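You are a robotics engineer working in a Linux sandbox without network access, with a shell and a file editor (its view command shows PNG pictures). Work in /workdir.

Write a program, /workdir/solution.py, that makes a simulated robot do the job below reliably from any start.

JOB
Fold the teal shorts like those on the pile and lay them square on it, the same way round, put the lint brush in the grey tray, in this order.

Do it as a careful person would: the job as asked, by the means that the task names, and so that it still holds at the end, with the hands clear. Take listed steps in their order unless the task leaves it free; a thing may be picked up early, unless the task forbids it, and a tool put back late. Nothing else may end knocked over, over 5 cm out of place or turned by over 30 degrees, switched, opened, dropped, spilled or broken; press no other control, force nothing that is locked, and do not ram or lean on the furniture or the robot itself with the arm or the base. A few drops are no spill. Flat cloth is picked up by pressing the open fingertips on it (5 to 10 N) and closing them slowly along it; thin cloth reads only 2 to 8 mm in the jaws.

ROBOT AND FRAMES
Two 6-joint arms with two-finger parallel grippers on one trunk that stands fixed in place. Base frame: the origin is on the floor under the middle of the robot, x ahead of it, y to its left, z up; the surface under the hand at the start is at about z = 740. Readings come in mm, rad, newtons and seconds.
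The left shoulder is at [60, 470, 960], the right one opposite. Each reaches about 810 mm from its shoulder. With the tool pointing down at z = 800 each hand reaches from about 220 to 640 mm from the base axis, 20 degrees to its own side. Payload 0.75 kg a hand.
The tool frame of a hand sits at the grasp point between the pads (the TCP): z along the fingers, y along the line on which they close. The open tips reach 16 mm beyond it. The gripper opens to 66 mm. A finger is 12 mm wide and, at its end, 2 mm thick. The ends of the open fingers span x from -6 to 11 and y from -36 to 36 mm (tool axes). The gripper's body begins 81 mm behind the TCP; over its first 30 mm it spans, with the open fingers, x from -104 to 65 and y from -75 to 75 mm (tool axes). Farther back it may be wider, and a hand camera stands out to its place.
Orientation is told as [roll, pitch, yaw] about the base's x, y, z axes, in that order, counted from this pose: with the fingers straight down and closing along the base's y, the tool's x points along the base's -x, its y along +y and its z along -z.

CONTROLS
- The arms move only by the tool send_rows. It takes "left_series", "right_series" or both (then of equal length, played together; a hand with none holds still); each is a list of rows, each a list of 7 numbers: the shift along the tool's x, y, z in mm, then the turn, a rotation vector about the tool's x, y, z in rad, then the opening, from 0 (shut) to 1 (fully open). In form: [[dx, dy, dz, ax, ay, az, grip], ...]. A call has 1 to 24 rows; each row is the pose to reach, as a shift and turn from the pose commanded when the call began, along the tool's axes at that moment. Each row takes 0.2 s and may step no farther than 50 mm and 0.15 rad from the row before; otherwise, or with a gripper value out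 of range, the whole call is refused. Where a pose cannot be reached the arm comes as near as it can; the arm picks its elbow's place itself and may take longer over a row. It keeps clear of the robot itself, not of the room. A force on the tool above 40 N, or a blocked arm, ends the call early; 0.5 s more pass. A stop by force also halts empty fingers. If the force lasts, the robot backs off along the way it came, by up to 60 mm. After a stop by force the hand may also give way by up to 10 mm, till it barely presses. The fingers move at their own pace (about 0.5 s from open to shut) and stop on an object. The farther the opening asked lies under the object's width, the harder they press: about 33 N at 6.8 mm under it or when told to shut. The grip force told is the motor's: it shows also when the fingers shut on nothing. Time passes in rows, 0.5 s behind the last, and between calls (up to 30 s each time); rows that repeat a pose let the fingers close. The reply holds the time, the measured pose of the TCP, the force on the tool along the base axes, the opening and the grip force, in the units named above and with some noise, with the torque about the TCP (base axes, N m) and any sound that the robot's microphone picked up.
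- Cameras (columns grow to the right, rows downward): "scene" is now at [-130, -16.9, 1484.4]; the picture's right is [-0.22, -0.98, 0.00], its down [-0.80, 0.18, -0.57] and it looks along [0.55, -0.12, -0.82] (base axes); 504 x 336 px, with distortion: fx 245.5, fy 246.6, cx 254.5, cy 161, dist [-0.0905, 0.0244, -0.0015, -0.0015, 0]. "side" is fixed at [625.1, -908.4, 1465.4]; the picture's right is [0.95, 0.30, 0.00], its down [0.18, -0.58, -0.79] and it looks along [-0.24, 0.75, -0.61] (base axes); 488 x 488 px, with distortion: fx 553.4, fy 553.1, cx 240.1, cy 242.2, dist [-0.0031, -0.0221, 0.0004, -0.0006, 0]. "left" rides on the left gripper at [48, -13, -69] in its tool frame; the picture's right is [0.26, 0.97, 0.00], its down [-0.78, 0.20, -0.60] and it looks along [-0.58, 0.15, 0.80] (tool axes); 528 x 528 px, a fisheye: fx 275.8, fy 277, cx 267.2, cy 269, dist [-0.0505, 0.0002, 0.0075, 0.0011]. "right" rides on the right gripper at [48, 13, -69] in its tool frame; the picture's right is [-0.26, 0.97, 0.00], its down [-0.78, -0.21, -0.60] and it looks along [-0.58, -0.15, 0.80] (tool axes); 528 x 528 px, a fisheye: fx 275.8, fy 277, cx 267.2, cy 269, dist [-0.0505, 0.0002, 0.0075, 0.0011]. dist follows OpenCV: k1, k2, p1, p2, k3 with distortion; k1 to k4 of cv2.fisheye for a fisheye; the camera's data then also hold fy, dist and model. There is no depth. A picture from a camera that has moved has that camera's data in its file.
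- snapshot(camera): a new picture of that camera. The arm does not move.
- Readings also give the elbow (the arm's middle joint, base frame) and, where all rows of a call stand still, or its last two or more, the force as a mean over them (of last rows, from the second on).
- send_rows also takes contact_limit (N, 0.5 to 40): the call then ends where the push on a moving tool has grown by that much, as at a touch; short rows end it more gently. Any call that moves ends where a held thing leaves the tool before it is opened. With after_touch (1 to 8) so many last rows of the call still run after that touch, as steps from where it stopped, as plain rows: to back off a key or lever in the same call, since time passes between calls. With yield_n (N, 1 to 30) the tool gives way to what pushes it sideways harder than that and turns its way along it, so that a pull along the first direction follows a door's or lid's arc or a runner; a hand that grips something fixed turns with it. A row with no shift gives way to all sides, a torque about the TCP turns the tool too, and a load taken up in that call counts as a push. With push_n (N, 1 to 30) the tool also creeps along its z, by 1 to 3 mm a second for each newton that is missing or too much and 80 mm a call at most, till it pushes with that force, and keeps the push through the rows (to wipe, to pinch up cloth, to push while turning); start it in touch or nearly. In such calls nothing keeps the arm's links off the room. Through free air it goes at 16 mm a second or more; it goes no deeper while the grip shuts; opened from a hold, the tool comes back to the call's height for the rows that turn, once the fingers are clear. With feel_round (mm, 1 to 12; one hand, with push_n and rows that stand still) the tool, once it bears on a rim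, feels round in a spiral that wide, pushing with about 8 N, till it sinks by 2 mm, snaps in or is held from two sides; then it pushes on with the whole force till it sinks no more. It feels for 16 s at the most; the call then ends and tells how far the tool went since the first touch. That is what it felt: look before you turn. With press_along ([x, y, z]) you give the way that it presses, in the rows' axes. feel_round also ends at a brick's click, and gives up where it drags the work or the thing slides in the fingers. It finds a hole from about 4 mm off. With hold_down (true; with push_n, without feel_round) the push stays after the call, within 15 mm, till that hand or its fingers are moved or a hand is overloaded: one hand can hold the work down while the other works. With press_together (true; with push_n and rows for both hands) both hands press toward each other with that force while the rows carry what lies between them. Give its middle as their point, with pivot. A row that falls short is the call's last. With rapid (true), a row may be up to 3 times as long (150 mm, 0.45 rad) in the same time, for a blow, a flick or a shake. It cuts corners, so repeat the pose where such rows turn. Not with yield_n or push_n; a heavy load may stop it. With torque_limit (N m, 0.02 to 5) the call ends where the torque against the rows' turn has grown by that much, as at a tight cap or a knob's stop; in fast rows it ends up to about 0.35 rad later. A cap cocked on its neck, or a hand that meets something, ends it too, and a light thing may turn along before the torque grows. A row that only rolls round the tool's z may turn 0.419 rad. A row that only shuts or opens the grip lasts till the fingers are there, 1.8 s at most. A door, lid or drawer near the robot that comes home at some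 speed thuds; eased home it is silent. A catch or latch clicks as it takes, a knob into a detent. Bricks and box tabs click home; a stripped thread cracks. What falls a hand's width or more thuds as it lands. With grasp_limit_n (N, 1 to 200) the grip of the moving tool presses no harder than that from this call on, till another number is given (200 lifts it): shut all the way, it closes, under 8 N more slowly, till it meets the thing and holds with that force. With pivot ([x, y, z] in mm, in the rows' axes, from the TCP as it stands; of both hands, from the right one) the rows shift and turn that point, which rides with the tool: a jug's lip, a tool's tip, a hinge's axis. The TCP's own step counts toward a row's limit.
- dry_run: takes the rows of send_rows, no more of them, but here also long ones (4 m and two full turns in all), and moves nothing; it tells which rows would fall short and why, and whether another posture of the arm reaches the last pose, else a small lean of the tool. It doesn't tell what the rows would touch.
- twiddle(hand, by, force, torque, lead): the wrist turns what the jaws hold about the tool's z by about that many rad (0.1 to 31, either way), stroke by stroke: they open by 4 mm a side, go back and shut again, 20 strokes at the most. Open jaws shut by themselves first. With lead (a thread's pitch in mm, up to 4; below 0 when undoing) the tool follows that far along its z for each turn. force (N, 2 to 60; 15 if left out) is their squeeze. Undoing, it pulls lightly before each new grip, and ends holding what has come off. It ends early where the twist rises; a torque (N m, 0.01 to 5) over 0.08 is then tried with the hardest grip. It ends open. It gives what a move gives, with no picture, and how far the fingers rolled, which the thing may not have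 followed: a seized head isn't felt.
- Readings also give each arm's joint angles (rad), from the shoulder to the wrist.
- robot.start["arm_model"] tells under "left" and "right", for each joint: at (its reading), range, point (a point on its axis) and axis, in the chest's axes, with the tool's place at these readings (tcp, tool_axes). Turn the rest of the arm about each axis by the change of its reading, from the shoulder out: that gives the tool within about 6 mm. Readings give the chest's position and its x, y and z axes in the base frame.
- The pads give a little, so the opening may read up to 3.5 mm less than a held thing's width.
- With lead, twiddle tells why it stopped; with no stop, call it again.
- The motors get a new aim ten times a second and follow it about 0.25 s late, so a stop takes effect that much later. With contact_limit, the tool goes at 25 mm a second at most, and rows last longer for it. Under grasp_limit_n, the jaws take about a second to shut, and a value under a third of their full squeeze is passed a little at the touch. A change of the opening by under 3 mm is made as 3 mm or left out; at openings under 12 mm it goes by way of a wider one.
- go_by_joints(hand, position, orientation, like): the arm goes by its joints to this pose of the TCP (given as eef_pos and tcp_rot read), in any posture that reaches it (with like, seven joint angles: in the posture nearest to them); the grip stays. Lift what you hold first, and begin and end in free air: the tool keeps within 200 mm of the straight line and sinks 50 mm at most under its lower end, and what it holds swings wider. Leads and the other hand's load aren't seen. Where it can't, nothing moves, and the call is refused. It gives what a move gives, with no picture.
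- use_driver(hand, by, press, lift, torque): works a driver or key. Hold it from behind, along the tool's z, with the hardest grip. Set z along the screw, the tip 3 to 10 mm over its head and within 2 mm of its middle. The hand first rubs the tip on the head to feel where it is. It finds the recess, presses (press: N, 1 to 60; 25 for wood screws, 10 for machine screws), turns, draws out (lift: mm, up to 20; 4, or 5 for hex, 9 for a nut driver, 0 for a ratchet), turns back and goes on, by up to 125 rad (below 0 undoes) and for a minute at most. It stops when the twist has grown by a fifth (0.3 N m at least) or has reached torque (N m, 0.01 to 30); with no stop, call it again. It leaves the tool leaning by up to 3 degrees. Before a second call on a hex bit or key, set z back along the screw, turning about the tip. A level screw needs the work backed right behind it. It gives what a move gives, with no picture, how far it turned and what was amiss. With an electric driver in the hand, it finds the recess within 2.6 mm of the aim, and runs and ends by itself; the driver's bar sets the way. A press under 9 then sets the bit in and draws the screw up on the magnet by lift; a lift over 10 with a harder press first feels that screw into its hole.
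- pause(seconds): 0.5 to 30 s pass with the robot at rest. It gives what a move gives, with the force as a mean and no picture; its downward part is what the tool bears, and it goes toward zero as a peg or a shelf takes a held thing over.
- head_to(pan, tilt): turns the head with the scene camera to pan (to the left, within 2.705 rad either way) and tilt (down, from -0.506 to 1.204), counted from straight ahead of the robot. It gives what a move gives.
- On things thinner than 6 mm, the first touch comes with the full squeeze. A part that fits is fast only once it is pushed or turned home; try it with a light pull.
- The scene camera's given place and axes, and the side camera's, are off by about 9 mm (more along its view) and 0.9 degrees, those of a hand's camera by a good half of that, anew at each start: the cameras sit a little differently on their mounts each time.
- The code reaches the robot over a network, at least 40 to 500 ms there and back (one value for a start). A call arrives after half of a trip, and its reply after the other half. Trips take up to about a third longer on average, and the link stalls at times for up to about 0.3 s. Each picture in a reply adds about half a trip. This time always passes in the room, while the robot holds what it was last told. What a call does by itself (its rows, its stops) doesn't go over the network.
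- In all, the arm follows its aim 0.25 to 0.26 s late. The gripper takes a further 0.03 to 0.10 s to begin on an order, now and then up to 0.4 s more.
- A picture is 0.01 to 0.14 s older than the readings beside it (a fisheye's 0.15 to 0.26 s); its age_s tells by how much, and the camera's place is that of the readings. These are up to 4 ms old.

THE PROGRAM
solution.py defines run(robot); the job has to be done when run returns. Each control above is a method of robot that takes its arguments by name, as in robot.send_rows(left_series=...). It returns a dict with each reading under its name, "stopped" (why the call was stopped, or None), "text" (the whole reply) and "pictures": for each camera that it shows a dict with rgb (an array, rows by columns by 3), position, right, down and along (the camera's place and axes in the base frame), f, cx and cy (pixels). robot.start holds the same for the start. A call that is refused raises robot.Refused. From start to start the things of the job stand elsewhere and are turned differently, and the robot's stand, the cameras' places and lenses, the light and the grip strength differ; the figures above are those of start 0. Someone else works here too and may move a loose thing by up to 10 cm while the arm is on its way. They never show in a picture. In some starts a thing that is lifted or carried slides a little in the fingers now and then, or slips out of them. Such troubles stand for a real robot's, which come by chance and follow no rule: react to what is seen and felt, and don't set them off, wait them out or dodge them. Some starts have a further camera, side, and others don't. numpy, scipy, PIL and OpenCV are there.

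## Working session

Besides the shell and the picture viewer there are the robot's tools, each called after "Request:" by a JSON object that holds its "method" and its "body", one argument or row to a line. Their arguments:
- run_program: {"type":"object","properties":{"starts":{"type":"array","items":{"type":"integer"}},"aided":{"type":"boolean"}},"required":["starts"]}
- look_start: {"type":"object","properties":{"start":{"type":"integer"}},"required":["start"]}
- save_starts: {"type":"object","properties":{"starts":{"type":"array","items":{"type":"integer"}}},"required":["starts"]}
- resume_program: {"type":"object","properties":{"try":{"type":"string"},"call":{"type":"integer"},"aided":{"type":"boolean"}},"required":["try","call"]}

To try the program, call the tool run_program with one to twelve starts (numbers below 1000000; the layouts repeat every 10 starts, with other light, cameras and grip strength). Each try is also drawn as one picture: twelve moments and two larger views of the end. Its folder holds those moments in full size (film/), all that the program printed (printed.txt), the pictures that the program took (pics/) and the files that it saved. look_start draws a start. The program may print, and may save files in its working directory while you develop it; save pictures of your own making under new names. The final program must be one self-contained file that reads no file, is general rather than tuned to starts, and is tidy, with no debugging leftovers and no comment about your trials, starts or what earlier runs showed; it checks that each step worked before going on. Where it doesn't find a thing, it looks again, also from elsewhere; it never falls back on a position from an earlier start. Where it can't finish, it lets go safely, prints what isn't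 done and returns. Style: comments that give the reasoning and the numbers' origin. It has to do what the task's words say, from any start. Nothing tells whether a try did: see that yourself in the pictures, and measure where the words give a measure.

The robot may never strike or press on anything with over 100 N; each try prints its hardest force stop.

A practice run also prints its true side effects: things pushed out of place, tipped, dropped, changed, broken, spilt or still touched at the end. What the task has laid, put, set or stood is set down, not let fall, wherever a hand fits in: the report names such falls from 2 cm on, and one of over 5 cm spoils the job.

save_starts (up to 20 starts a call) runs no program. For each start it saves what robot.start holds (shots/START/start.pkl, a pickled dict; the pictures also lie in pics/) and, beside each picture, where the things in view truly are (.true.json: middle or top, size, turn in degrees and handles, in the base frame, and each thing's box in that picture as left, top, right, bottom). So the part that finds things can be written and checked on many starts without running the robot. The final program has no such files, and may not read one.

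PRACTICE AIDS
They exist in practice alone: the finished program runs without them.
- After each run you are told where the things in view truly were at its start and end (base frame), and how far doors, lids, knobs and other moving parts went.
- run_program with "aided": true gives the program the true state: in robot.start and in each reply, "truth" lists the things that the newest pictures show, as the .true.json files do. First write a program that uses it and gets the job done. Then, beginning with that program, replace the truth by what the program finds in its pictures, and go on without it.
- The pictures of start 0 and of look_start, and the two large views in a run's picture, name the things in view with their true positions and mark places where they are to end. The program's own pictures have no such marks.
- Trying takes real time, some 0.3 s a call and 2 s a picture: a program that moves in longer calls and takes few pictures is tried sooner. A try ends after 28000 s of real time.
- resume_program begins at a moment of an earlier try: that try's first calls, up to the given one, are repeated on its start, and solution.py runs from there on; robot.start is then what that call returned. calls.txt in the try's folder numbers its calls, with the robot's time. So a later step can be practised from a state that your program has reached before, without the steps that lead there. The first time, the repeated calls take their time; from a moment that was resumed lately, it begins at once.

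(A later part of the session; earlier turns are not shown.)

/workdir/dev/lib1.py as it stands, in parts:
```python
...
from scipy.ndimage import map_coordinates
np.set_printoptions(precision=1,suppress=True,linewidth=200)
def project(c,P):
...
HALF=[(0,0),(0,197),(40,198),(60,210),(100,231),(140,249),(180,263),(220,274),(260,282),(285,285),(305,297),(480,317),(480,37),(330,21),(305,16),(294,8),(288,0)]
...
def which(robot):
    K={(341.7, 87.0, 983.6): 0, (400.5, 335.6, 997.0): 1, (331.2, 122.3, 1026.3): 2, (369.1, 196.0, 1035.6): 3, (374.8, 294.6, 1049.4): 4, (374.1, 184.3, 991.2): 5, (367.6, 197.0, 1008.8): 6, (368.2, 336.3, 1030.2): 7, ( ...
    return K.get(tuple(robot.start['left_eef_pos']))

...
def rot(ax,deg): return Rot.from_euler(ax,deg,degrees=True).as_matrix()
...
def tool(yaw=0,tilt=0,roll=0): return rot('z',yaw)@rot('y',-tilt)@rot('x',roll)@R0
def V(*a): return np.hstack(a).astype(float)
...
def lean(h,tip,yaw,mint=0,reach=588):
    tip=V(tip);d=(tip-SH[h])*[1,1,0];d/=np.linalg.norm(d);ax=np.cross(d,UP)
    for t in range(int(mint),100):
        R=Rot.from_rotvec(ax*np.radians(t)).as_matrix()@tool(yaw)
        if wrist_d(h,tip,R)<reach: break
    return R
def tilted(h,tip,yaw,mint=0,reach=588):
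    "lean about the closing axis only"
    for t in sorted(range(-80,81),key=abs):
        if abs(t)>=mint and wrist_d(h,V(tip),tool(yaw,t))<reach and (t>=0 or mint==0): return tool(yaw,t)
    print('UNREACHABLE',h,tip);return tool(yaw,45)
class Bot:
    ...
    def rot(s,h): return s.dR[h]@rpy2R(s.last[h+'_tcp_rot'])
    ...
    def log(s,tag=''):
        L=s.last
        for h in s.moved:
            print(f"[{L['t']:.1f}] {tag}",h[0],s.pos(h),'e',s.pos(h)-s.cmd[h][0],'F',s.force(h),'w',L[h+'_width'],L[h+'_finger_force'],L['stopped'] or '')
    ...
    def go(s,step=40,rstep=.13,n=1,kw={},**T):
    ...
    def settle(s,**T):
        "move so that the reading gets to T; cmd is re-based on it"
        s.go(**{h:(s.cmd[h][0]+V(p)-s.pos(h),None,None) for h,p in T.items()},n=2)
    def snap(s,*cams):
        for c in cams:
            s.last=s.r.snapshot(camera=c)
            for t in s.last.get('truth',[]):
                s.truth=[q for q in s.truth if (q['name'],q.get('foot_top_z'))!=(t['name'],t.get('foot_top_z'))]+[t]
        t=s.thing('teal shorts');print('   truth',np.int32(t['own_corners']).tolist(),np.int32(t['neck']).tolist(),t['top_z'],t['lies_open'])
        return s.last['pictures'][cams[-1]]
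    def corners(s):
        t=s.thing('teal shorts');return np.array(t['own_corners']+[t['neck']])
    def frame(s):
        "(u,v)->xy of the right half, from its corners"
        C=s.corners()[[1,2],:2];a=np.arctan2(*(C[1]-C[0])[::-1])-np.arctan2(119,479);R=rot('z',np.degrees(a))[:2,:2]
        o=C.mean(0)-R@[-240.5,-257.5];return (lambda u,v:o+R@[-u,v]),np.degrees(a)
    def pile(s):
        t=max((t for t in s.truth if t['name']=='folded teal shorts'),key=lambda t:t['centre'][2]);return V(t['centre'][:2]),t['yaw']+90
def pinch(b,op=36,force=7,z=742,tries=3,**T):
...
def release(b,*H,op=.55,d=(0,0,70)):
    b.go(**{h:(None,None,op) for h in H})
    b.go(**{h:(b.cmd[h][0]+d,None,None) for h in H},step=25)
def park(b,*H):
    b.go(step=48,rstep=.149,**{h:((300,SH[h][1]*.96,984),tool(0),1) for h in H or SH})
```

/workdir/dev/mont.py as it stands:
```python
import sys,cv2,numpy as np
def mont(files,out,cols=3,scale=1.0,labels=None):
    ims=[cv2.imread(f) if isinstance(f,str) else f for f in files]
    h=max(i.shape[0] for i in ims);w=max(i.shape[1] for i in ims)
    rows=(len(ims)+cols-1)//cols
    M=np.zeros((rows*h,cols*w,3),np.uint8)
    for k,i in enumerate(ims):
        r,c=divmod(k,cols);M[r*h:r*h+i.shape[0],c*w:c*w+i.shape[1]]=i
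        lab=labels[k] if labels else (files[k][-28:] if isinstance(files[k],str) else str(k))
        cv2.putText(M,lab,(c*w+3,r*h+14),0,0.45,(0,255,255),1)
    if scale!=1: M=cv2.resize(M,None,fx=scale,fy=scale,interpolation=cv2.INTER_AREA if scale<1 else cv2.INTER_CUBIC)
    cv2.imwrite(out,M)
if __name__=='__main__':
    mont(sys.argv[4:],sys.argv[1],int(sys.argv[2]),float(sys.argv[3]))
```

View /workdir/dev/m.png

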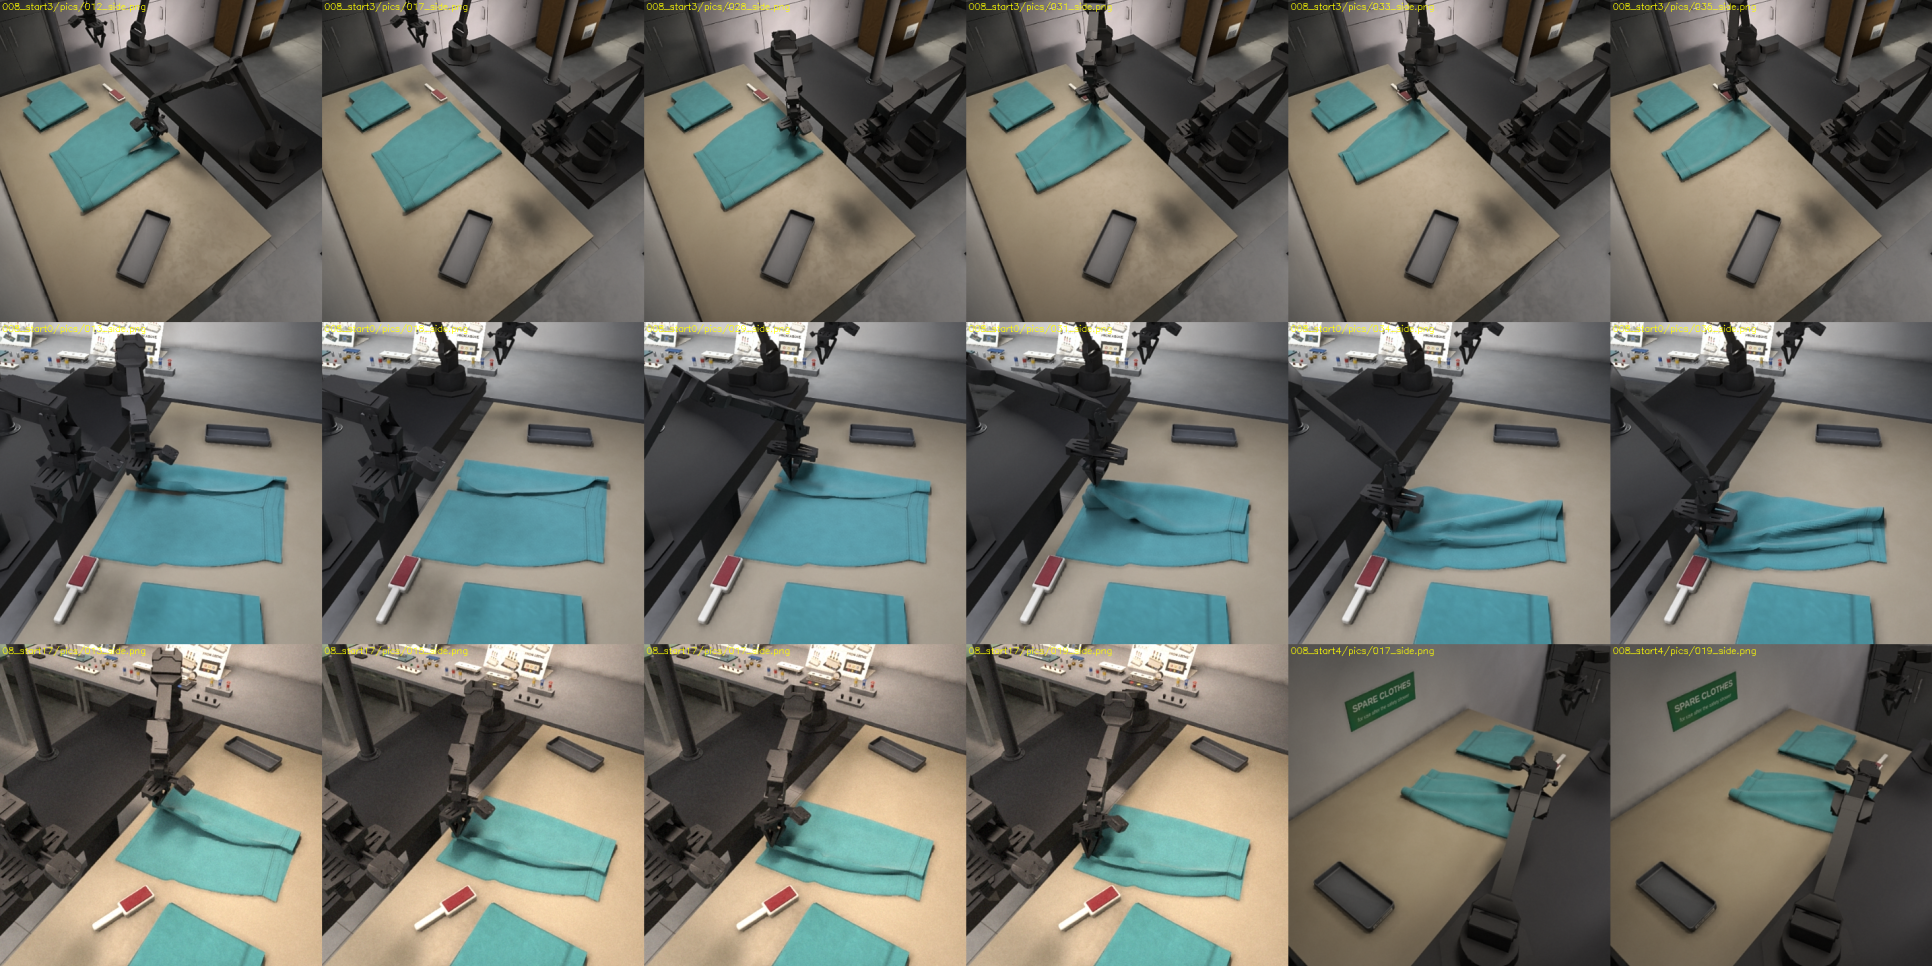

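```bash
cd /workdir; f(){ ls runs/$1/pics/*side.png | grep -v /000_ ; }; python3 dev/mont.py dev/m.png 6 0.62 $(f 005_start3 | tail -6) $(f 005_start13 | tail -6)  $(f 005_start6 | tail -3) $(f 005_start2 | tail -3); grep truth runs/005_start3/printed.txt | tail -2;  grep truth runs/005_start13/printed.txt | tail -2; grep truth runs/005_start6/printed.txt | tail -2
```

```text
   truth [[530, -214, 741], [533, -266, 742], [549, 214, 748], [480, 216, 748]] [550.0, 132.0, 742.0] 912.0 0.34
   truth [[505, -218, 741], [518, -261, 743], [508, 218, 746], [438, 218, 741]] [523.0, 134.0, 741.0] 790.0 0.51
   truth [[265, 377, 746], [265, -257, 746], [745, -138, 747], [744, 255, 751]] [745.0, 60.0, 742.0] 758.0 1.0
   truth [[190, 321, 701], [265, -271, 742], [727, -98, 745], [661, 291, 750]] [697.0, 99.0, 742.0] 757.0 1.0
   truth [[481, 377, 844], [494, -261, 851], [514, -139, 777], [516, 252, 774]] [491.0, 57.0, 770.0] 1052.0 0.13
   truth [[411, 377, 741], [401, -258, 752], [493, -135, 743], [493, 252, 747]] [486.0, 60.0, 742.0] 778.0 0.6
```

View /workdir/dev/m.png

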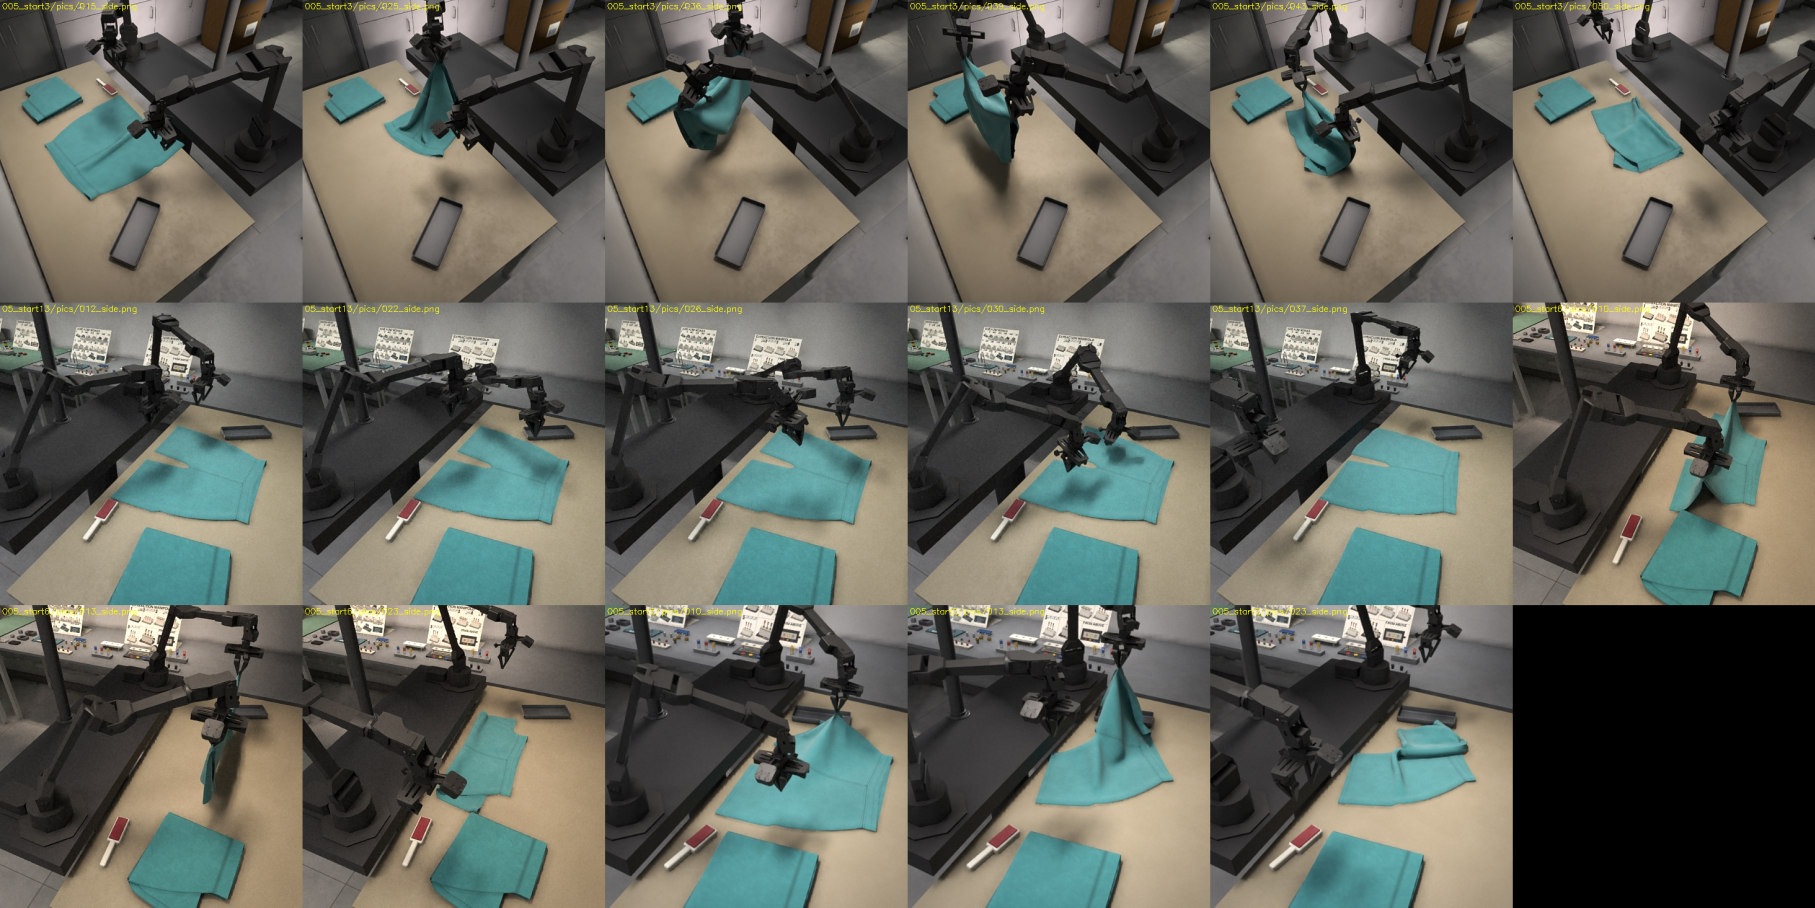

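```bash
cd /workdir; python3 - <<'E'
s=open('dev/lib1.py').read()
s=s.replace("np.set_printoptions(","import builtins\ndef print(*a): builtins.print(*a,file=open('log.txt','a'))\nnp.set_printoptions(",1)
s=s.replace("s.last=s.r.snapshot(camera=c)","s.last={**s.last,**s.r.snapshot(camera=c)}")
open('dev/lib1.py','w').write(s)
E
cat > dev/e7.py <<'E'
def run(robot):
    b=Bot(robot);t0=time.time();key=which(robot)
    robot.head_to(pan=0,tilt=0.9);park(b,'right')
    F,a=b.frame();xh=F(480,0)[0];y0=F(0,0)[1]
    def path(h,pts,R,step=25):
        b.go(step=step,**{h:[(p,R(p) if callable(R) else R,None) for p in pts]});b.log('path');b.snap('side')
    U,W=455,285
    if not pinch(b,left=(F(U,W),tool(0,-12))): return
    mode,U2,H={0:('air',300,850),1:('air',300,820),2:('air',240,850),3:('gap',440,810),4:('air',300,890),5:('gap',350,830),6:('gap',380,810),7:('gap',350,870),8:('air',240,820),9:('air',240,890),14:('gap',380,850),17:('air',270,850)}[key]
    edge=np.interp(U2,*np.array(HALF[1:12]).T)
    L=lambda p:lean('left',p,0)
    if mode=='gap':
        path('left',[V(F(U-15,W-40),790),V(F(U-30,100),810),V(F(U-15,0),790),V(F(U-5,-25),752)],L)
        release(b,'left');park(b,'left');b.snap('side','scene')
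        F,a=b.frame();p=F(U2,0);C=b.corners();v=C[0][1]+(C[3][1]-120-C[0][1])*(480-U2)/480+317-edge;off=p[1]-v;print('off',off)
        if not pinch(b,right=(p,lean('right',V(p,742),90)),z=743): return
        b.snap('side');R=lambda p:lean('right',p,90);zl=750
    else:
        path('left',[V(F(U-15,W-40),790),V(F(U-25,100),815)],L)
        path('left',[V(F(U-10,-50),835)],lambda p:lean('left',p,0,30))
        R=rot('z',80)@rot('y',-50)@tool(-90)@rot('z',0)
        if R[0,0]>0: R=R@rot('z',180)
        F,a=b.frame();v=-50+18-(edge-W)+15
        lo=34*abs(R[2,1])
        b.go(right=[(V(F(U2,v-110),860),R,1),(V(F(U2,v-70),750+lo),R,1)]);b.settle(right=V(F(U2,v-60),750+lo));b.snap('side','right')
        b.go(step=20,right=(b.cmd['right'][0]+[0,115,0],None,None));b.log('in');b.snap('side','right')
        b.go(n=4,right=(b.cmd['right'][0]+[0,-10,0],None,0));b.log('grip');b.snap('side','right')
        release(b,'left',d=(0,10,60));park(b,'left');off=25;zl=752
    path('right',[V(F(U2,-120),H),V(F(U2,-edge+off+(H-750)*.25+10),H)],R)
    F,a=b.frame()
    path('right',[V(F(U2,-edge+off+15),(H+zl)/2)],R)
    F,a=b.frame()
    path('right',[V(F(U2,-edge+off),zl+5)],R)
    b.settle(right=V(F(U2,-edge+off-3),zl));b.log('down')
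    if mode=='gap': release(b,'right')
    else:
        b.go(right=(None,None,.25));b.go(step=15,right=[(b.cmd['right'][0]+[0,-35,15],None,None),(b.cmd['right'][0]+[0,-60,80],None,None)])
    park(b,'right');b.snap('side','scene')
    # one-handed cross fold onto the pile
    F,a=b.frame();pc,pa=b.pile()
    v=-140;p=F(278,v);op=36 if key%2 else 56
    if not pinch(b,right=(p,tilted('right',V(p,742),90+a)),z=746,op=op): return
    def P(x,z): return V(pc+rot('z',pa)[:2,:2]@[x,158+v],z)
    def G(q,t,yaw): return (q,rot('z',yaw)@rot('y',-t)@tool(90),None)
    b.go(step=25,right=(V(p+[10,0],880),lean('right',V(p,880),90+a),None));b.snap('side')
    q=V(p+[40,-60],1075);b.go(step=25,right=(q,lean('right',q,90+a),None));b.log('hang');b.snap('side','scene')
    b.go(step=25,right=G(P(150,1075),62,pa));b.log('over');b.snap('side')
    b.go(step=20,right=[G(P(140,1030),60,pa),G(P(70,950),50,pa)]);b.snap('side')
    b.go(step=20,right=[G(P(-40,860),45,pa),G(P(-115,795),40,pa),G(P(-130,785),40,pa)]);b.log('laid');b.snap('side')
    release(b,'right',d=(-40,0,50));park(b,'right');b.snap('side','scene')
    print(time.time()-t0)
E
cat dev/lib1.py dev/e7.py > solution.py; python3 -c "
from solution import *
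R=rot('z',80)@rot('y',-50)@tool(-90)@rot('z',0)
import builtins;builtins.print(np.round(R,2))"
```

```text
[[-1.   0.1  0.1]
 [ 0.2  0.6  0.8]
 [-0.   0.8 -0.6]]
```

Request:
{"method": "run_program", "body": {
  "starts": [0,1,2,3,4,5,6,7,8,9,14,17],
  "aided": true
}}

```text
start 0: the program ran to its end; ended at 88 s after 61 calls; force stops 0; side effects: none; picture: runs/009_start0/film.png
truly, at the start (base frame, mm): teal shorts middle [503.0, -40.0, 743.0], its own corners (two of the hem, then the upper outer ends) [[265.0, 277.0, 746.0], [265.0, -357.0, 746.0], [744.0, -239.0, 747.0], [744.0, 154.0, 751.0]], the middle of its top edge [745.0, -40.0, 742.0], 100% lying open; lint brush middle [282.0, -457.0, 751.0], turned -87.0 degrees; spare tray top [545.0, 351.0, 744.0], turned -80.0 degrees; grey tray middle [545.0, 351.0, 754.0], turned -80.0 degrees
truly, at the end (base frame, mm): teal shorts middle [639.0, -532.0, 792.0], its own corners (two of the hem, then the upper outer ends) [[618.0, -499.0, 773.0], [724.0, -492.0, 747.0], [743.0, -546.0, 741.0], [761.0, -612.0, 741.0]], the middle of its top edge [758.0, -439.0, 761.0], 24% lying open; lint brush middle [282.0, -457.0, 751.0], turned -87.0 degrees; spare tray top [545.0, 351.0, 744.0], turned -80.0 degrees; grey tray middle [545.0, 351.0, 754.0], turned -80.0 degrees; folded teal shorts middle [587.0, -540.0, 764.0], turned -81.0 degrees; folded teal shorts middle [579.0, -535.0, 748.0], turned -83.0 degrees; flow valve middle [60.0, 740.0, 761.0], turned 0.0 degrees

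start 1: the program ran to its end; ended at 106 s after 60 calls; force stops 0; side effects: none; picture: runs/009_start1/film.png
truly, at the start (base frame, mm): teal shorts middle [453.0, 110.0, 743.0], its own corners (two of the hem, then the upper outer ends) [[215.0, 427.0, 746.0], [215.0, -207.0, 746.0], [695.0, -88.0, 747.0], [694.0, 305.0, 751.0]], the middle of its top edge [695.0, 110.0, 742.0], 100% lying open; lint brush middle [264.0, -344.0, 751.0], turned -124.0 degrees; spare tray top [380.0, 541.0, 744.0], turned -61.0 degrees; grey tray middle [380.0, 541.0, 754.0], turned -61.0 degrees
truly, at the end (base frame, mm): teal shorts middle [570.0, -300.0, 789.0], its own corners (two of the hem, then the upper outer ends) [[628.0, -346.0, 778.0], [359.0, -154.0, 742.0], [659.0, -176.0, 744.0], [537.0, -262.0, 852.0]], the middle of its top edge [603.0, -284.0, 815.0], 33% lying open; lint brush middle [261.0, -358.0, 751.0], turned -126.0 degrees; spare tray top [380.0, 541.0, 744.0], turned -61.0 degrees; grey tray middle [380.0, 541.0, 754.0], turned -61.0 degrees; folded teal shorts middle [531.0, -381.0, 764.0], turned -85.0 degrees; folded teal shorts middle [524.0, -376.0, 748.0], turned -88.0 degrees

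start 2: the program ran to its end; ended at 103 s after 67 calls; force stops 0; side effects: none; picture: runs/009_start2/film.png
truly, at the start (base frame, mm): teal shorts middle [453.0, 10.0, 743.0], its own corners (two of the hem, then the upper outer ends) [[215.0, 327.0, 746.0], [215.0, -307.0, 746.0], [695.0, -188.0, 747.0], [694.0, 205.0, 751.0]], the middle of its top edge [695.0, 10.0, 742.0], 100% lying open; lint brush middle [245.0, -437.0, 751.0], turned -101.0 degrees; spare tray top [333.0, 407.0, 744.0], turned -78.0 degrees; grey tray middle [333.0, 407.0, 754.0], turned -78.0 degrees
truly, at the end (base frame, mm): teal shorts middle [521.0, -529.0, 801.0], its own corners (two of the hem, then the upper outer ends) [[514.0, -517.0, 773.0], [558.0, -535.0, 773.0], [632.0, -592.0, 741.0], [580.0, -561.0, 778.0]], the middle of its top edge [669.0, -469.0, 753.0], 20% lying open; lint brush middle [245.0, -437.0, 751.0], turned -101.0 degrees; spare tray top [333.0, 407.0, 744.0], turned -78.0 degrees; grey tray middle [333.0, 407.0, 754.0], turned -78.0 degrees; folded teal shorts middle [471.0, -527.0, 764.0], turned -82.0 degrees; folded teal shorts middle [464.0, -522.0, 748.0], turned -85.0 degrees

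start 3: the program ran to its end; ended at 81 s after 59 calls; force stops 0; side effects: none; picture: runs/009_start3/film.png
truly, at the start (base frame, mm): teal shorts middle [503.0, 60.0, 743.0], its own corners (two of the hem, then the upper outer ends) [[265.0, 377.0, 746.0], [265.0, -257.0, 746.0], [745.0, -138.0, 747.0], [744.0, 255.0, 751.0]], the middle of its top edge [745.0, 60.0, 742.0], 100% lying open; lint brush middle [298.0, -362.0, 751.0], turned -84.0 degrees; spare tray top [609.0, 457.0, 744.0], turned -57.0 degrees
truly, at the end (base frame, mm): teal shorts middle [714.0, -401.0, 781.0], its own corners (two of the hem, then the upper outer ends) [[730.0, -466.0, 779.0], [445.0, -353.0, 781.0], [851.0, -208.0, 741.0], [855.0, -476.0, 795.0]], the middle of its top edge [853.0, -399.0, 750.0], 35% lying open; lint brush middle [298.0, -364.0, 751.0], turned -84.0 degrees; spare tray top [609.0, 457.0, 744.0], turned -57.0 degrees; folded teal shorts middle [614.0, -459.0, 764.0], turned -80.0 degrees; folded teal shorts middle [607.0, -455.0, 748.0], turned -83.0 degrees; grey tray middle [609.0, 457.0, 754.0], turned -57.0 degrees

start 4: the program ran to its end; ended at 77 s after 60 calls; force stops 0; side effects: none; picture: runs/009_start4/film.png
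truly, at the start (base frame, mm): teal shorts middle [453.0, 110.0, 743.0], its own corners (two of the hem, then the upper outer ends) [[215.0, 427.0, 746.0], [215.0, -207.0, 746.0], [694.0, -89.0, 747.0], [694.0, 304.0, 751.0]], the middle of its top edge [695.0, 110.0, 742.0], 100% lying open; lint brush middle [282.0, -419.0, 751.0], turned -90.0 degrees; spare tray top [467.0, 529.0, 744.0], turned -90.0 degrees; grey tray middle [467.0, 529.0, 754.0], turned -90.0 degrees
truly, at the end (base frame, mm): teal shorts middle [616.0, -367.0, 796.0], its own corners (two of the hem, then the upper outer ends) [[654.0, -484.0, 773.0], [588.0, -212.0, 743.0], [753.0, -278.0, 747.0], [723.0, -389.0, 767.0]], the middle of its top edge [700.0, -392.0, 780.0], 23% lying open; lint brush middle [282.0, -419.0, 751.0], turned -90.0 degrees; spare tray top [467.0, 529.0, 744.0], turned -90.0 degrees; grey tray middle [467.0, 529.0, 754.0], turned -90.0 degrees; folded teal shorts middle [569.0, -413.0, 764.0], turned -80.0 degrees; folded teal shorts middle [562.0, -409.0, 748.0], turned -83.0 degrees

start 5: the program ran to its end; ended at 53 s after 36 calls; force stops 0; side effects: none; picture: runs/009_start5/film.png
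truly, at the start (base frame, mm): teal shorts middle [503.0, 60.0, 743.0], its own corners (two of the hem, then the upper outer ends) [[265.0, 377.0, 746.0], [265.0, -257.0, 746.0], [744.0, -139.0, 747.0], [744.0, 254.0, 751.0]], the middle of its top edge [745.0, 60.0, 742.0], 100% lying open; lint brush middle [354.0, -441.0, 751.0], turned -128.0 degrees; spare tray top [560.0, 508.0, 744.0], turned -60.0 degrees; grey tray middle [560.0, 508.0, 754.0], turned -60.0 degrees
truly, at the end (base frame, mm): teal shorts middle [500.0, 33.0, 744.0], its own corners (two of the hem, then the upper outer ends) [[308.0, 34.0, 753.0], [267.0, -255.0, 744.0], [739.0, -131.0, 745.0], [732.0, 171.0, 767.0]], the middle of its top edge [738.0, 68.0, 742.0], 80% lying open; lint brush middle [354.0, -441.0, 751.0], turned -128.0 degrees; spare tray top [560.0, 508.0, 744.0], turned -60.0 degrees; grey tray middle [560.0, 508.0, 754.0], turned -60.0 degrees

start 6: the program ran to its end; ended at 77 s after 60 calls; force stops 0; side effects: none; picture: runs/009_start6/film.png
truly, at the start (base frame, mm): teal shorts middle [453.0, 60.0, 743.0], its own corners (two of the hem, then the upper outer ends) [[215.0, 377.0, 746.0], [215.0, -257.0, 746.0], [694.0, -139.0, 747.0], [694.0, 254.0, 751.0]], the middle of its top edge [695.0, 60.0, 742.0], 100% lying open; lint brush middle [250.0, -435.0, 751.0], turned -86.0 degrees; spare tray top [540.0, 489.0, 744.0], turned -68.0 degrees; grey tray middle [540.0, 489.0, 754.0], turned -68.0 degrees; folded teal shorts middle [500.0, -438.0, 764.0], turned -95.0 degrees
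truly, at the end (base frame, mm): teal shorts middle [506.0, -434.0, 797.0], its own corners (two of the hem, then the upper outer ends) [[572.0, -518.0, 773.0], [570.0, -478.0, 773.0], [647.0, -502.0, 825.0], [629.0, -463.0, 802.0]], the middle of its top edge [661.0, -387.0, 818.0], 22% lying open; lint brush middle [250.0, -435.0, 751.0], turned -86.0 degrees; spare tray top [540.0, 489.0, 744.0], turned -68.0 degrees; folded teal shorts middle [500.0, -438.0, 764.0], turned -95.0 degrees; folded teal shorts middle [494.0, -432.0, 748.0], turned -98.0 degrees; grey tray middle [540.0, 489.0, 754.0], turned -68.0 degrees

start 7: the program ran to its end; ended at 87 s after 65 calls; force stops 0; side effects: none; picture: runs/009_start7/film.png
truly, at the start (base frame, mm): teal shorts middle [503.0, 110.0, 743.0], its own corners (two of the hem, then the upper outer ends) [[265.0, 427.0, 746.0], [265.0, -207.0, 746.0], [744.0, -89.0, 747.0], [744.0, 304.0, 751.0]], the middle of its top edge [745.0, 110.0, 742.0], 100% lying open; lint brush middle [387.0, -326.0, 751.0], turned -112.0 degrees; spare tray top [441.0, 556.0, 744.0], turned -104.0 degrees; grey tray middle [441.0, 556.0, 754.0], turned -104.0 degrees
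truly, at the end (base frame, mm): teal shorts middle [658.0, -381.0, 786.0], its own corners (two of the hem, then the upper outer ends) [[682.0, -556.0, 779.0], [657.0, -152.0, 742.0], [856.0, -339.0, 745.0], [759.0, -467.0, 768.0]], the middle of its top edge [768.0, -456.0, 773.0], 33% lying open; lint brush middle [387.0, -326.0, 751.0], turned -112.0 degrees; spare tray top [441.0, 556.0, 744.0], turned -104.0 degrees; grey tray middle [441.0, 556.0, 754.0], turned -104.0 degrees; folded teal shorts middle [625.0, -402.0, 764.0], turned -88.0 degrees; folded teal shorts middle [619.0, -397.0, 748.0], turned -90.0 degrees

start 8: the program ran to its end; ended at 99 s after 61 calls; force stops 0; side effects: none; picture: runs/009_start8/film.png
truly, at the start (base frame, mm): teal shorts middle [453.0, 110.0, 743.0], its own corners (two of the hem, then the upper outer ends) [[215.0, 427.0, 746.0], [215.0, -207.0, 746.0], [695.0, -88.0, 747.0], [694.0, 305.0, 751.0]], the middle of its top edge [695.0, 110.0, 742.0], 100% lying open; lint brush middle [285.0, -400.0, 751.0], turned -69.0 degrees; spare tray top [408.0, 530.0, 744.0], turned -116.0 degrees; grey tray middle [408.0, 530.0, 754.0], turned -116.0 degrees
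truly, at the end (base frame, mm): teal shorts middle [611.0, -349.0, 788.0], its own corners (two of the hem, then the upper outer ends) [[625.0, -499.0, 773.0], [610.0, -207.0, 773.0], [735.0, -273.0, 741.0], [707.0, -409.0, 842.0]], the middle of its top edge [710.0, -394.0, 780.0], 27% lying open; lint brush middle [285.0, -400.0, 751.0], turned -69.0 degrees; spare tray top [408.0, 530.0, 744.0], turned -116.0 degrees; grey tray middle [408.0, 530.0, 754.0], turned -116.0 degrees; folded teal shorts middle [577.0, -376.0, 764.0], turned -99.0 degrees; folded teal shorts middle [571.0, -369.0, 748.0], turned -101.0 degrees

start 9: the program ran to its end; ended at 102 s after 73 calls; force stops 0; side effects: none; picture: runs/009_start9/film.png
truly, at the start (base frame, mm): teal shorts middle [453.0, 10.0, 743.0], its own corners (two of the hem, then the upper outer ends) [[215.0, 327.0, 746.0], [215.0, -307.0, 746.0], [694.0, -189.0, 747.0], [694.0, 204.0, 751.0]], the middle of its top edge [695.0, 10.0, 742.0], 100% lying open; lint brush middle [284.0, -496.0, 751.0], turned -77.0 degrees; spare tray top [377.0, 450.0, 744.0], turned -90.0 degrees; grey tray middle [377.0, 450.0, 754.0], turned -90.0 degrees
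truly, at the end (base frame, mm): teal shorts middle [683.0, -445.0, 788.0], its own corners (two of the hem, then the upper outer ends) [[661.0, -532.0, 779.0], [478.0, -273.0, 751.0], [823.0, -281.0, 745.0], [791.0, -560.0, 741.0]], the middle of its top edge [786.0, -461.0, 745.0], 32% lying open; lint brush middle [284.0, -496.0, 751.0], turned -77.0 degrees; spare tray top [377.0, 450.0, 744.0], turned -90.0 degrees; grey tray middle [377.0, 450.0, 754.0], turned -90.0 degrees; folded teal shorts middle [582.0, -527.0, 764.0], turned -73.0 degrees; folded teal shorts middle [570.0, -513.0, 748.0], turned -77.0 degrees

start 14: the program ran to its end; ended at 100 s after 59 calls; force stops 0; side effects: none; picture: runs/009_start14/film.png
truly, at the start (base frame, mm): teal shorts middle [453.0, 110.0, 743.0], its own corners (two of the hem, then the upper outer ends) [[215.0, 427.0, 746.0], [215.0, -207.0, 746.0], [694.0, -89.0, 747.0], [694.0, 304.0, 751.0]], the middle of its top edge [695.0, 110.0, 742.0], 100% lying open; lint brush middle [282.0, -419.0, 751.0], turned -90.0 degrees; spare tray top [467.0, 529.0, 744.0], turned -90.0 degrees; grey tray middle [467.0, 529.0, 754.0], turned -90.0 degrees
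truly, at the end (base frame, mm): teal shorts middle [618.0, -381.0, 794.0], its own corners (two of the hem, then the upper outer ends) [[670.0, -459.0, 773.0], [647.0, -413.0, 773.0], [695.0, -418.0, 776.0], [723.0, -428.0, 741.0]], the middle of its top edge [749.0, -257.0, 745.0], 21% lying open; lint brush middle [282.0, -419.0, 751.0], turned -90.0 degrees; spare tray top [467.0, 529.0, 744.0], turned -90.0 degrees; grey tray middle [467.0, 529.0, 754.0], turned -90.0 degrees; folded teal shorts middle [569.0, -413.0, 764.0], turned -80.0 degrees; folded teal shorts middle [562.0, -409.0, 748.0], turned -83.0 degrees

start 17: the program ran to its end; ended at 79 s after 61 calls; force stops 0; side effects: none; picture: runs/009_start17/film.png
truly, at the start (base frame, mm): teal shorts middle [503.0, 110.0, 743.0], its own corners (two of the hem, then the upper outer ends) [[265.0, 427.0, 746.0], [265.0, -207.0, 746.0], [745.0, -88.0, 747.0], [744.0, 305.0, 751.0]], the middle of its top edge [745.0, 110.0, 742.0], 100% lying open; lint brush middle [388.0, -326.0, 751.0], turned -112.0 degrees; spare tray top [441.0, 556.0, 744.0], turned -104.0 degrees; grey tray middle [441.0, 556.0, 754.0], turned -104.0 degrees
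truly, at the end (base frame, mm): teal shorts middle [693.0, -431.0, 786.0], its own corners (two of the hem, then the upper outer ends) [[734.0, -472.0, 774.0], [660.0, -280.0, 776.0], [865.0, -420.0, 745.0], [751.0, -503.0, 741.0]], the middle of its top edge [800.0, -398.0, 776.0], 27% lying open; lint brush middle [388.0, -326.0, 751.0], turned -112.0 degrees; spare tray top [441.0, 556.0, 744.0], turned -104.0 degrees; grey tray middle [441.0, 556.0, 754.0], turned -104.0 degrees; folded teal shorts middle [631.0, -413.0, 764.0], turned -85.0 degrees; folded teal shorts middle [619.0, -398.0, 748.0], turned -90.0 degrees
```

```bash
cd /workdir; cat > dev/grid.py <<'E'
"grid.py run starts cam slice scale : one row per start"
import sys,glob,cv2,numpy as np
from mont import mont
run,starts,cam,sl,scale=sys.argv[1:6]
rows=[]
for s in starts.split(','):
    f=[x for x in sorted(glob.glob(f'/workdir/runs/{run}_start{s}/pics/*_{cam}.png')) if '/000_' not in x]
    f=eval('f['+sl+']') if ':' in sl else [f[int(i)] for i in sl.split(',') if -len(f)<=int(i)<len(f)]
    rows.append([(x,s+':'+x.split('/')[-1][:3]) for x in f])
n=max(map(len,rows));cols=int(sys.argv[6]) if len(sys.argv)>6 else n
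fs=[];lb=[]
for r in rows:
    fs+=[x for x,_ in r]+[np.zeros((9,9,3),np.uint8)]*(n-len(r));lb+=[l for _,l in r]+['']*(n-len(r))
mont(fs,'/workdir/dev/m.png',cols,float(scale),lb)
E
cd dev; python3 grid.py 009 2,6,14,0 side -7: 0.56; cd ..; cat runs/009_start6/log.txt | cut -c1-130
```

```text
cal left [ 0.  -1.  -0.4] [-6.2 -0.6 -0.5] 197 0.53
cal right [ 2.9  1.5 -3.5] [-5.9  5.2 -2.9] 206 0.52
[9.5] press l [241.8 344.9 744.2] e [ 4.1 -4.5  0. ] F [ 1.1 -0.2  7. ] w 35.9 0.0 
[10.9] pinch l [241.7 345.  744.2] e [ 4.  -4.4  0. ] F [ 0.  -0.4 14.1] w 5.5 24.2 
[12.1] up l [238.5 346.2 768.8] e [ 0.8 -3.3 -5.4] F [ 4.5 -2.4 -7. ] w 5.0 23.0 
[15.8] path l [247.9  38.5 751.5] e [ 2.5  3.6 -0.5] F [-3.4  9.4  4.5] w 5.2 23.6 
   truth [[226, 55, 746], [218, -256, 744], [688, -132, 745], [689, 139, 754]] [688, 67, 742] 772.0 0.76
   truth [[224, 0, 768], [218, -256, 744], [688, -132, 745], [689, 139, 754]] [688, 68, 742] 768.0 0.76
off 46.07086205077193
[28.6] press r [311.7  63.6 738.4] e [4.7 2.6 0. ] F [ -5.7 -14.4  10.6] w 35.9 0.2 
[30.0] press r [311.7  63.9 738.4] e [4.7 2.9 0. ] F [-1.1 -3.1 10.2] w 35.9 0.0 
[31.0] pinch r [312.9  65.1 738.2] e [5.9 4.1 0. ] F [3.3 5.8 9.4] w 3.6 32.9 
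[33.1] up r [308.   56.3 766.8] e [  1.   -4.8 -28.2] F [ 0.5  0.8 -5.4] w 3.6 33.5 
   truth [[237, -18, 759], [217, -256, 743], [688, -130, 745], [678, 98, 754]] [685, 69, 742] 796.0 0.74
[36.0] path r [ 314.4 -171.1  819.3] e [1.2 1.9 9.3] F [ 6.3  8.3 -2.8] w 3.6 33.0 
   truth [[267, -229, 754], [211, -261, 742], [687, -129, 745], [655, -68, 754]] [671, 65, 759] 834.0 0.5
[37.1] path r [ 312.5 -180.1  800.1] e [ 3.3  5.7 20.1] F [0.3 2.2 3.7] w 3.6 33.1 
   truth [[282, -240, 748], [211, -261, 742], [687, -128, 745], [654, -69, 754]] [671, 63, 762] 818.0 0.5
[38.2] path r [ 313.6 -195.1  774.8] e [ 4.   5.4 19.8] F [1.9 2.9 2.8] w 3.6 33.1 
   truth [[283, -240, 747], [211, -261, 742], [687, -129, 745], [653, -71, 754]] [671, 59, 766] 797.0 0.49
[39.4] down r [ 310.8 -202.3  750.4] e [ 5.1  6.7 20.2] F [1.9 3.2 4.6] w 3.6 32.5 
   truth [[282, -240, 747], [210, -261, 743], [687, -130, 745], [651, -73, 755]] [671, 54, 769] 797.0 0.49
[52.1] press r [408.5 -75.7 742. ] e [4.8 4.7 0. ] F [-2.3 -1.3 12.5] w 54.8 0.9 
[53.5] press r [408.4 -75.8 742. ] e [4.7 4.6 0. ] F [0.2 0.6 9.5] w 54.8 1.1 
[55.9] pinch r [406.6 -74.6 741.9] e [2.9 5.9 0. ] F [-4.9 -5.8 10.1] w 4.6 33.1 
[58.1] up r [400.2 -82.8 768. ] e [ -3.5  -2.3 -26.2] F [ 0.2  1.7 -6.3] w 4.6 32.6 
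   truth [[350, -185, 748], [278, -193, 757], [646, -129, 745], [605, -75, 755]] [614, 62, 758] 900.0 0.31
[62.1] hang r [ 448.3 -138.6 1078. ] e [0.2 0.3 3. ] F [ -5.9  -5.  -10.6] w 4.6 33.1 
   truth [[400, -229, 859], [403, -174, 843], [537, -155, 816], [493, -130, 829]] [551, -91, 823] 1104.0 0.12
[66.0] over r [ 649.6 -436.3 1082.8] e [-1.4 -3.2  7.8] F [0.9 0.3 1.6] w 4.6 33.5 
   truth [[610, -512, 852], [635, -475, 844], [757, -501, 829], [721, -462, 846]] [782, -446, 842] 1097.0 0.12
   truth [[575, -517, 774], [576, -485, 778], [710, -505, 745], [681, -466, 746]] [738, -340, 752] 967.0 0.15
[72.1] laid r [ 379.  -405.   801.7] e [ 7.   3.8 16.7] F [4.2 0.5 3.8] w 4.4 33.2 
   truth [[571, -518, 774], [569, -477, 773], [642, -502, 828], [626, -462, 806]] [655, -397, 824] 832.0 0.21
   truth [[572, -518, 773], [570, -478, 773], [647, -502, 825], [629, -463, 802]] [661, -387, 818] 836.0 0.22
842.8825001716614
```

View /workdir/dev/m.png

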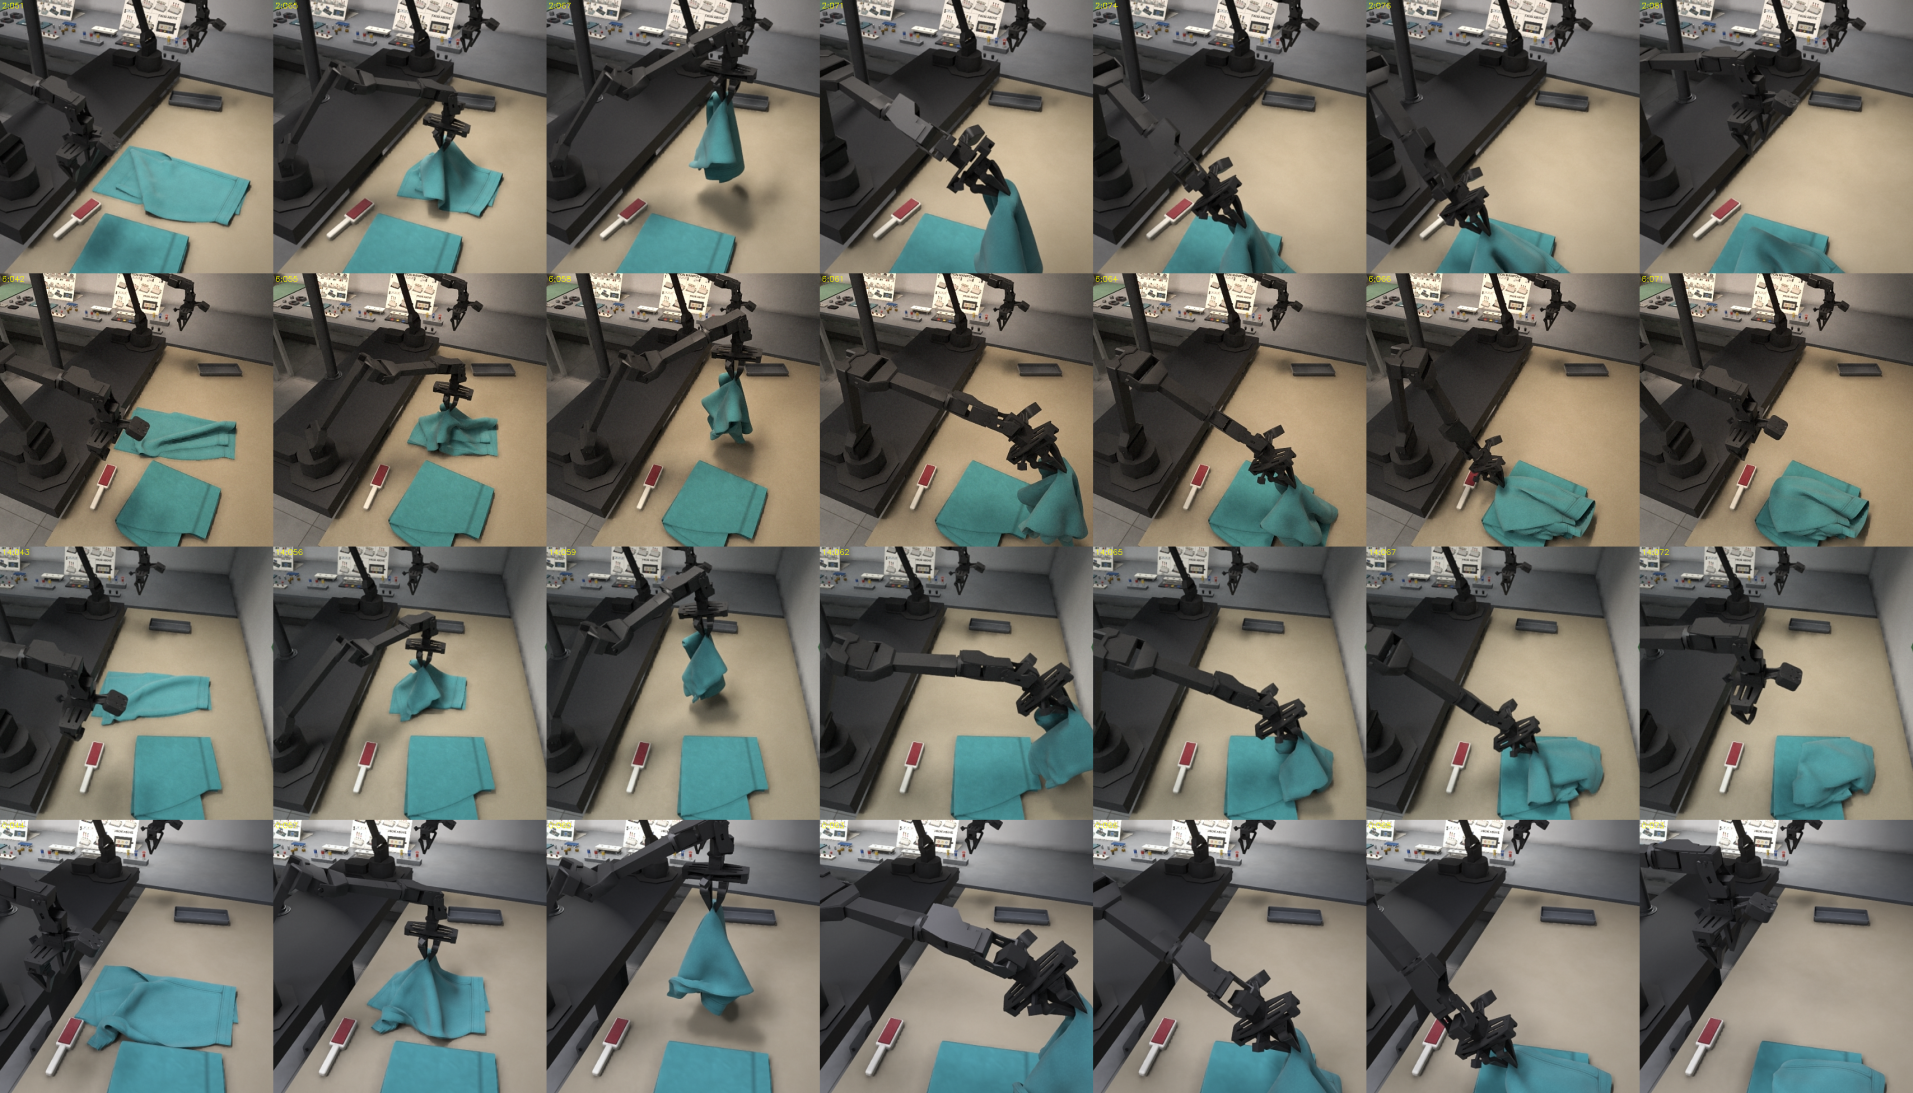

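```bash
cd /workdir/dev; python3 grid.py 009 0,4,17,8,3 side :-6 0.42; cd ..; for s in 0 1 2 3 4 6 7 8 9 14 17; do echo $s $(grep -A1 ' down ' runs/009_start$s/log.txt | tail -1) $(grep ' grip ' runs/009_start$s/log.txt | sed 's/.* w/w/'); done
```

```text
0 truth [[335, -429, 742], [265, -364, 743], [736, -226, 744], [719, -319, 750]] [719, -125, 757] 800.0 0.54 w 2.4 26.1
1 truth [[193, -147, 746], [137, -140, 723], [612, -116, 745], [545, 40, 767]] [573, 8, 742] 795.0 0.35 w 8.9 28.8
2 truth [[281, -261, 754], [217, -307, 744], [692, -185, 744], [672, -247, 749]] [687, -56, 763] 771.0 0.53 w 2.3 20.4
3 truth [[279, -274, 775], [262, -274, 742], [733, -127, 745], [715, -103, 755]] [706, 64, 759] 779.0 0.49
4 truth [[311, -178, 753], [215, -208, 743], [690, -82, 745], [611, -165, 748]] [669, 15, 756] 796.0 0.5 w 4.0 5.5
6 truth [[282, -240, 747], [210, -261, 743], [687, -130, 745], [651, -73, 755]] [671, 54, 769] 797.0 0.49
7 truth [[397, -202, 741], [261, -200, 742], [737, -79, 745], [697, -47, 754]] [731, 111, 763] 802.0 0.49
8 truth [[270, -186, 761], [208, -223, 743], [688, -104, 742], [687, -117, 757]] [680, 79, 759] 790.0 0.51 w 2.3 21.2
9 truth [[347, -302, 759], [216, -308, 744], [692, -186, 745], [628, -259, 758]] [679, -68, 763] 795.0 0.5 w 2.2 33.0
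14 truth [[267, -245, 744], [214, -209, 743], [691, -84, 744], [671, -88, 754]] [683, 94, 767] 779.0 0.51
17 truth [[345, -234, 755], [267, -206, 744], [741, -82, 745], [715, -162, 755]] [734, 33, 761] 785.0 0.53 w 2.5 22.8
```

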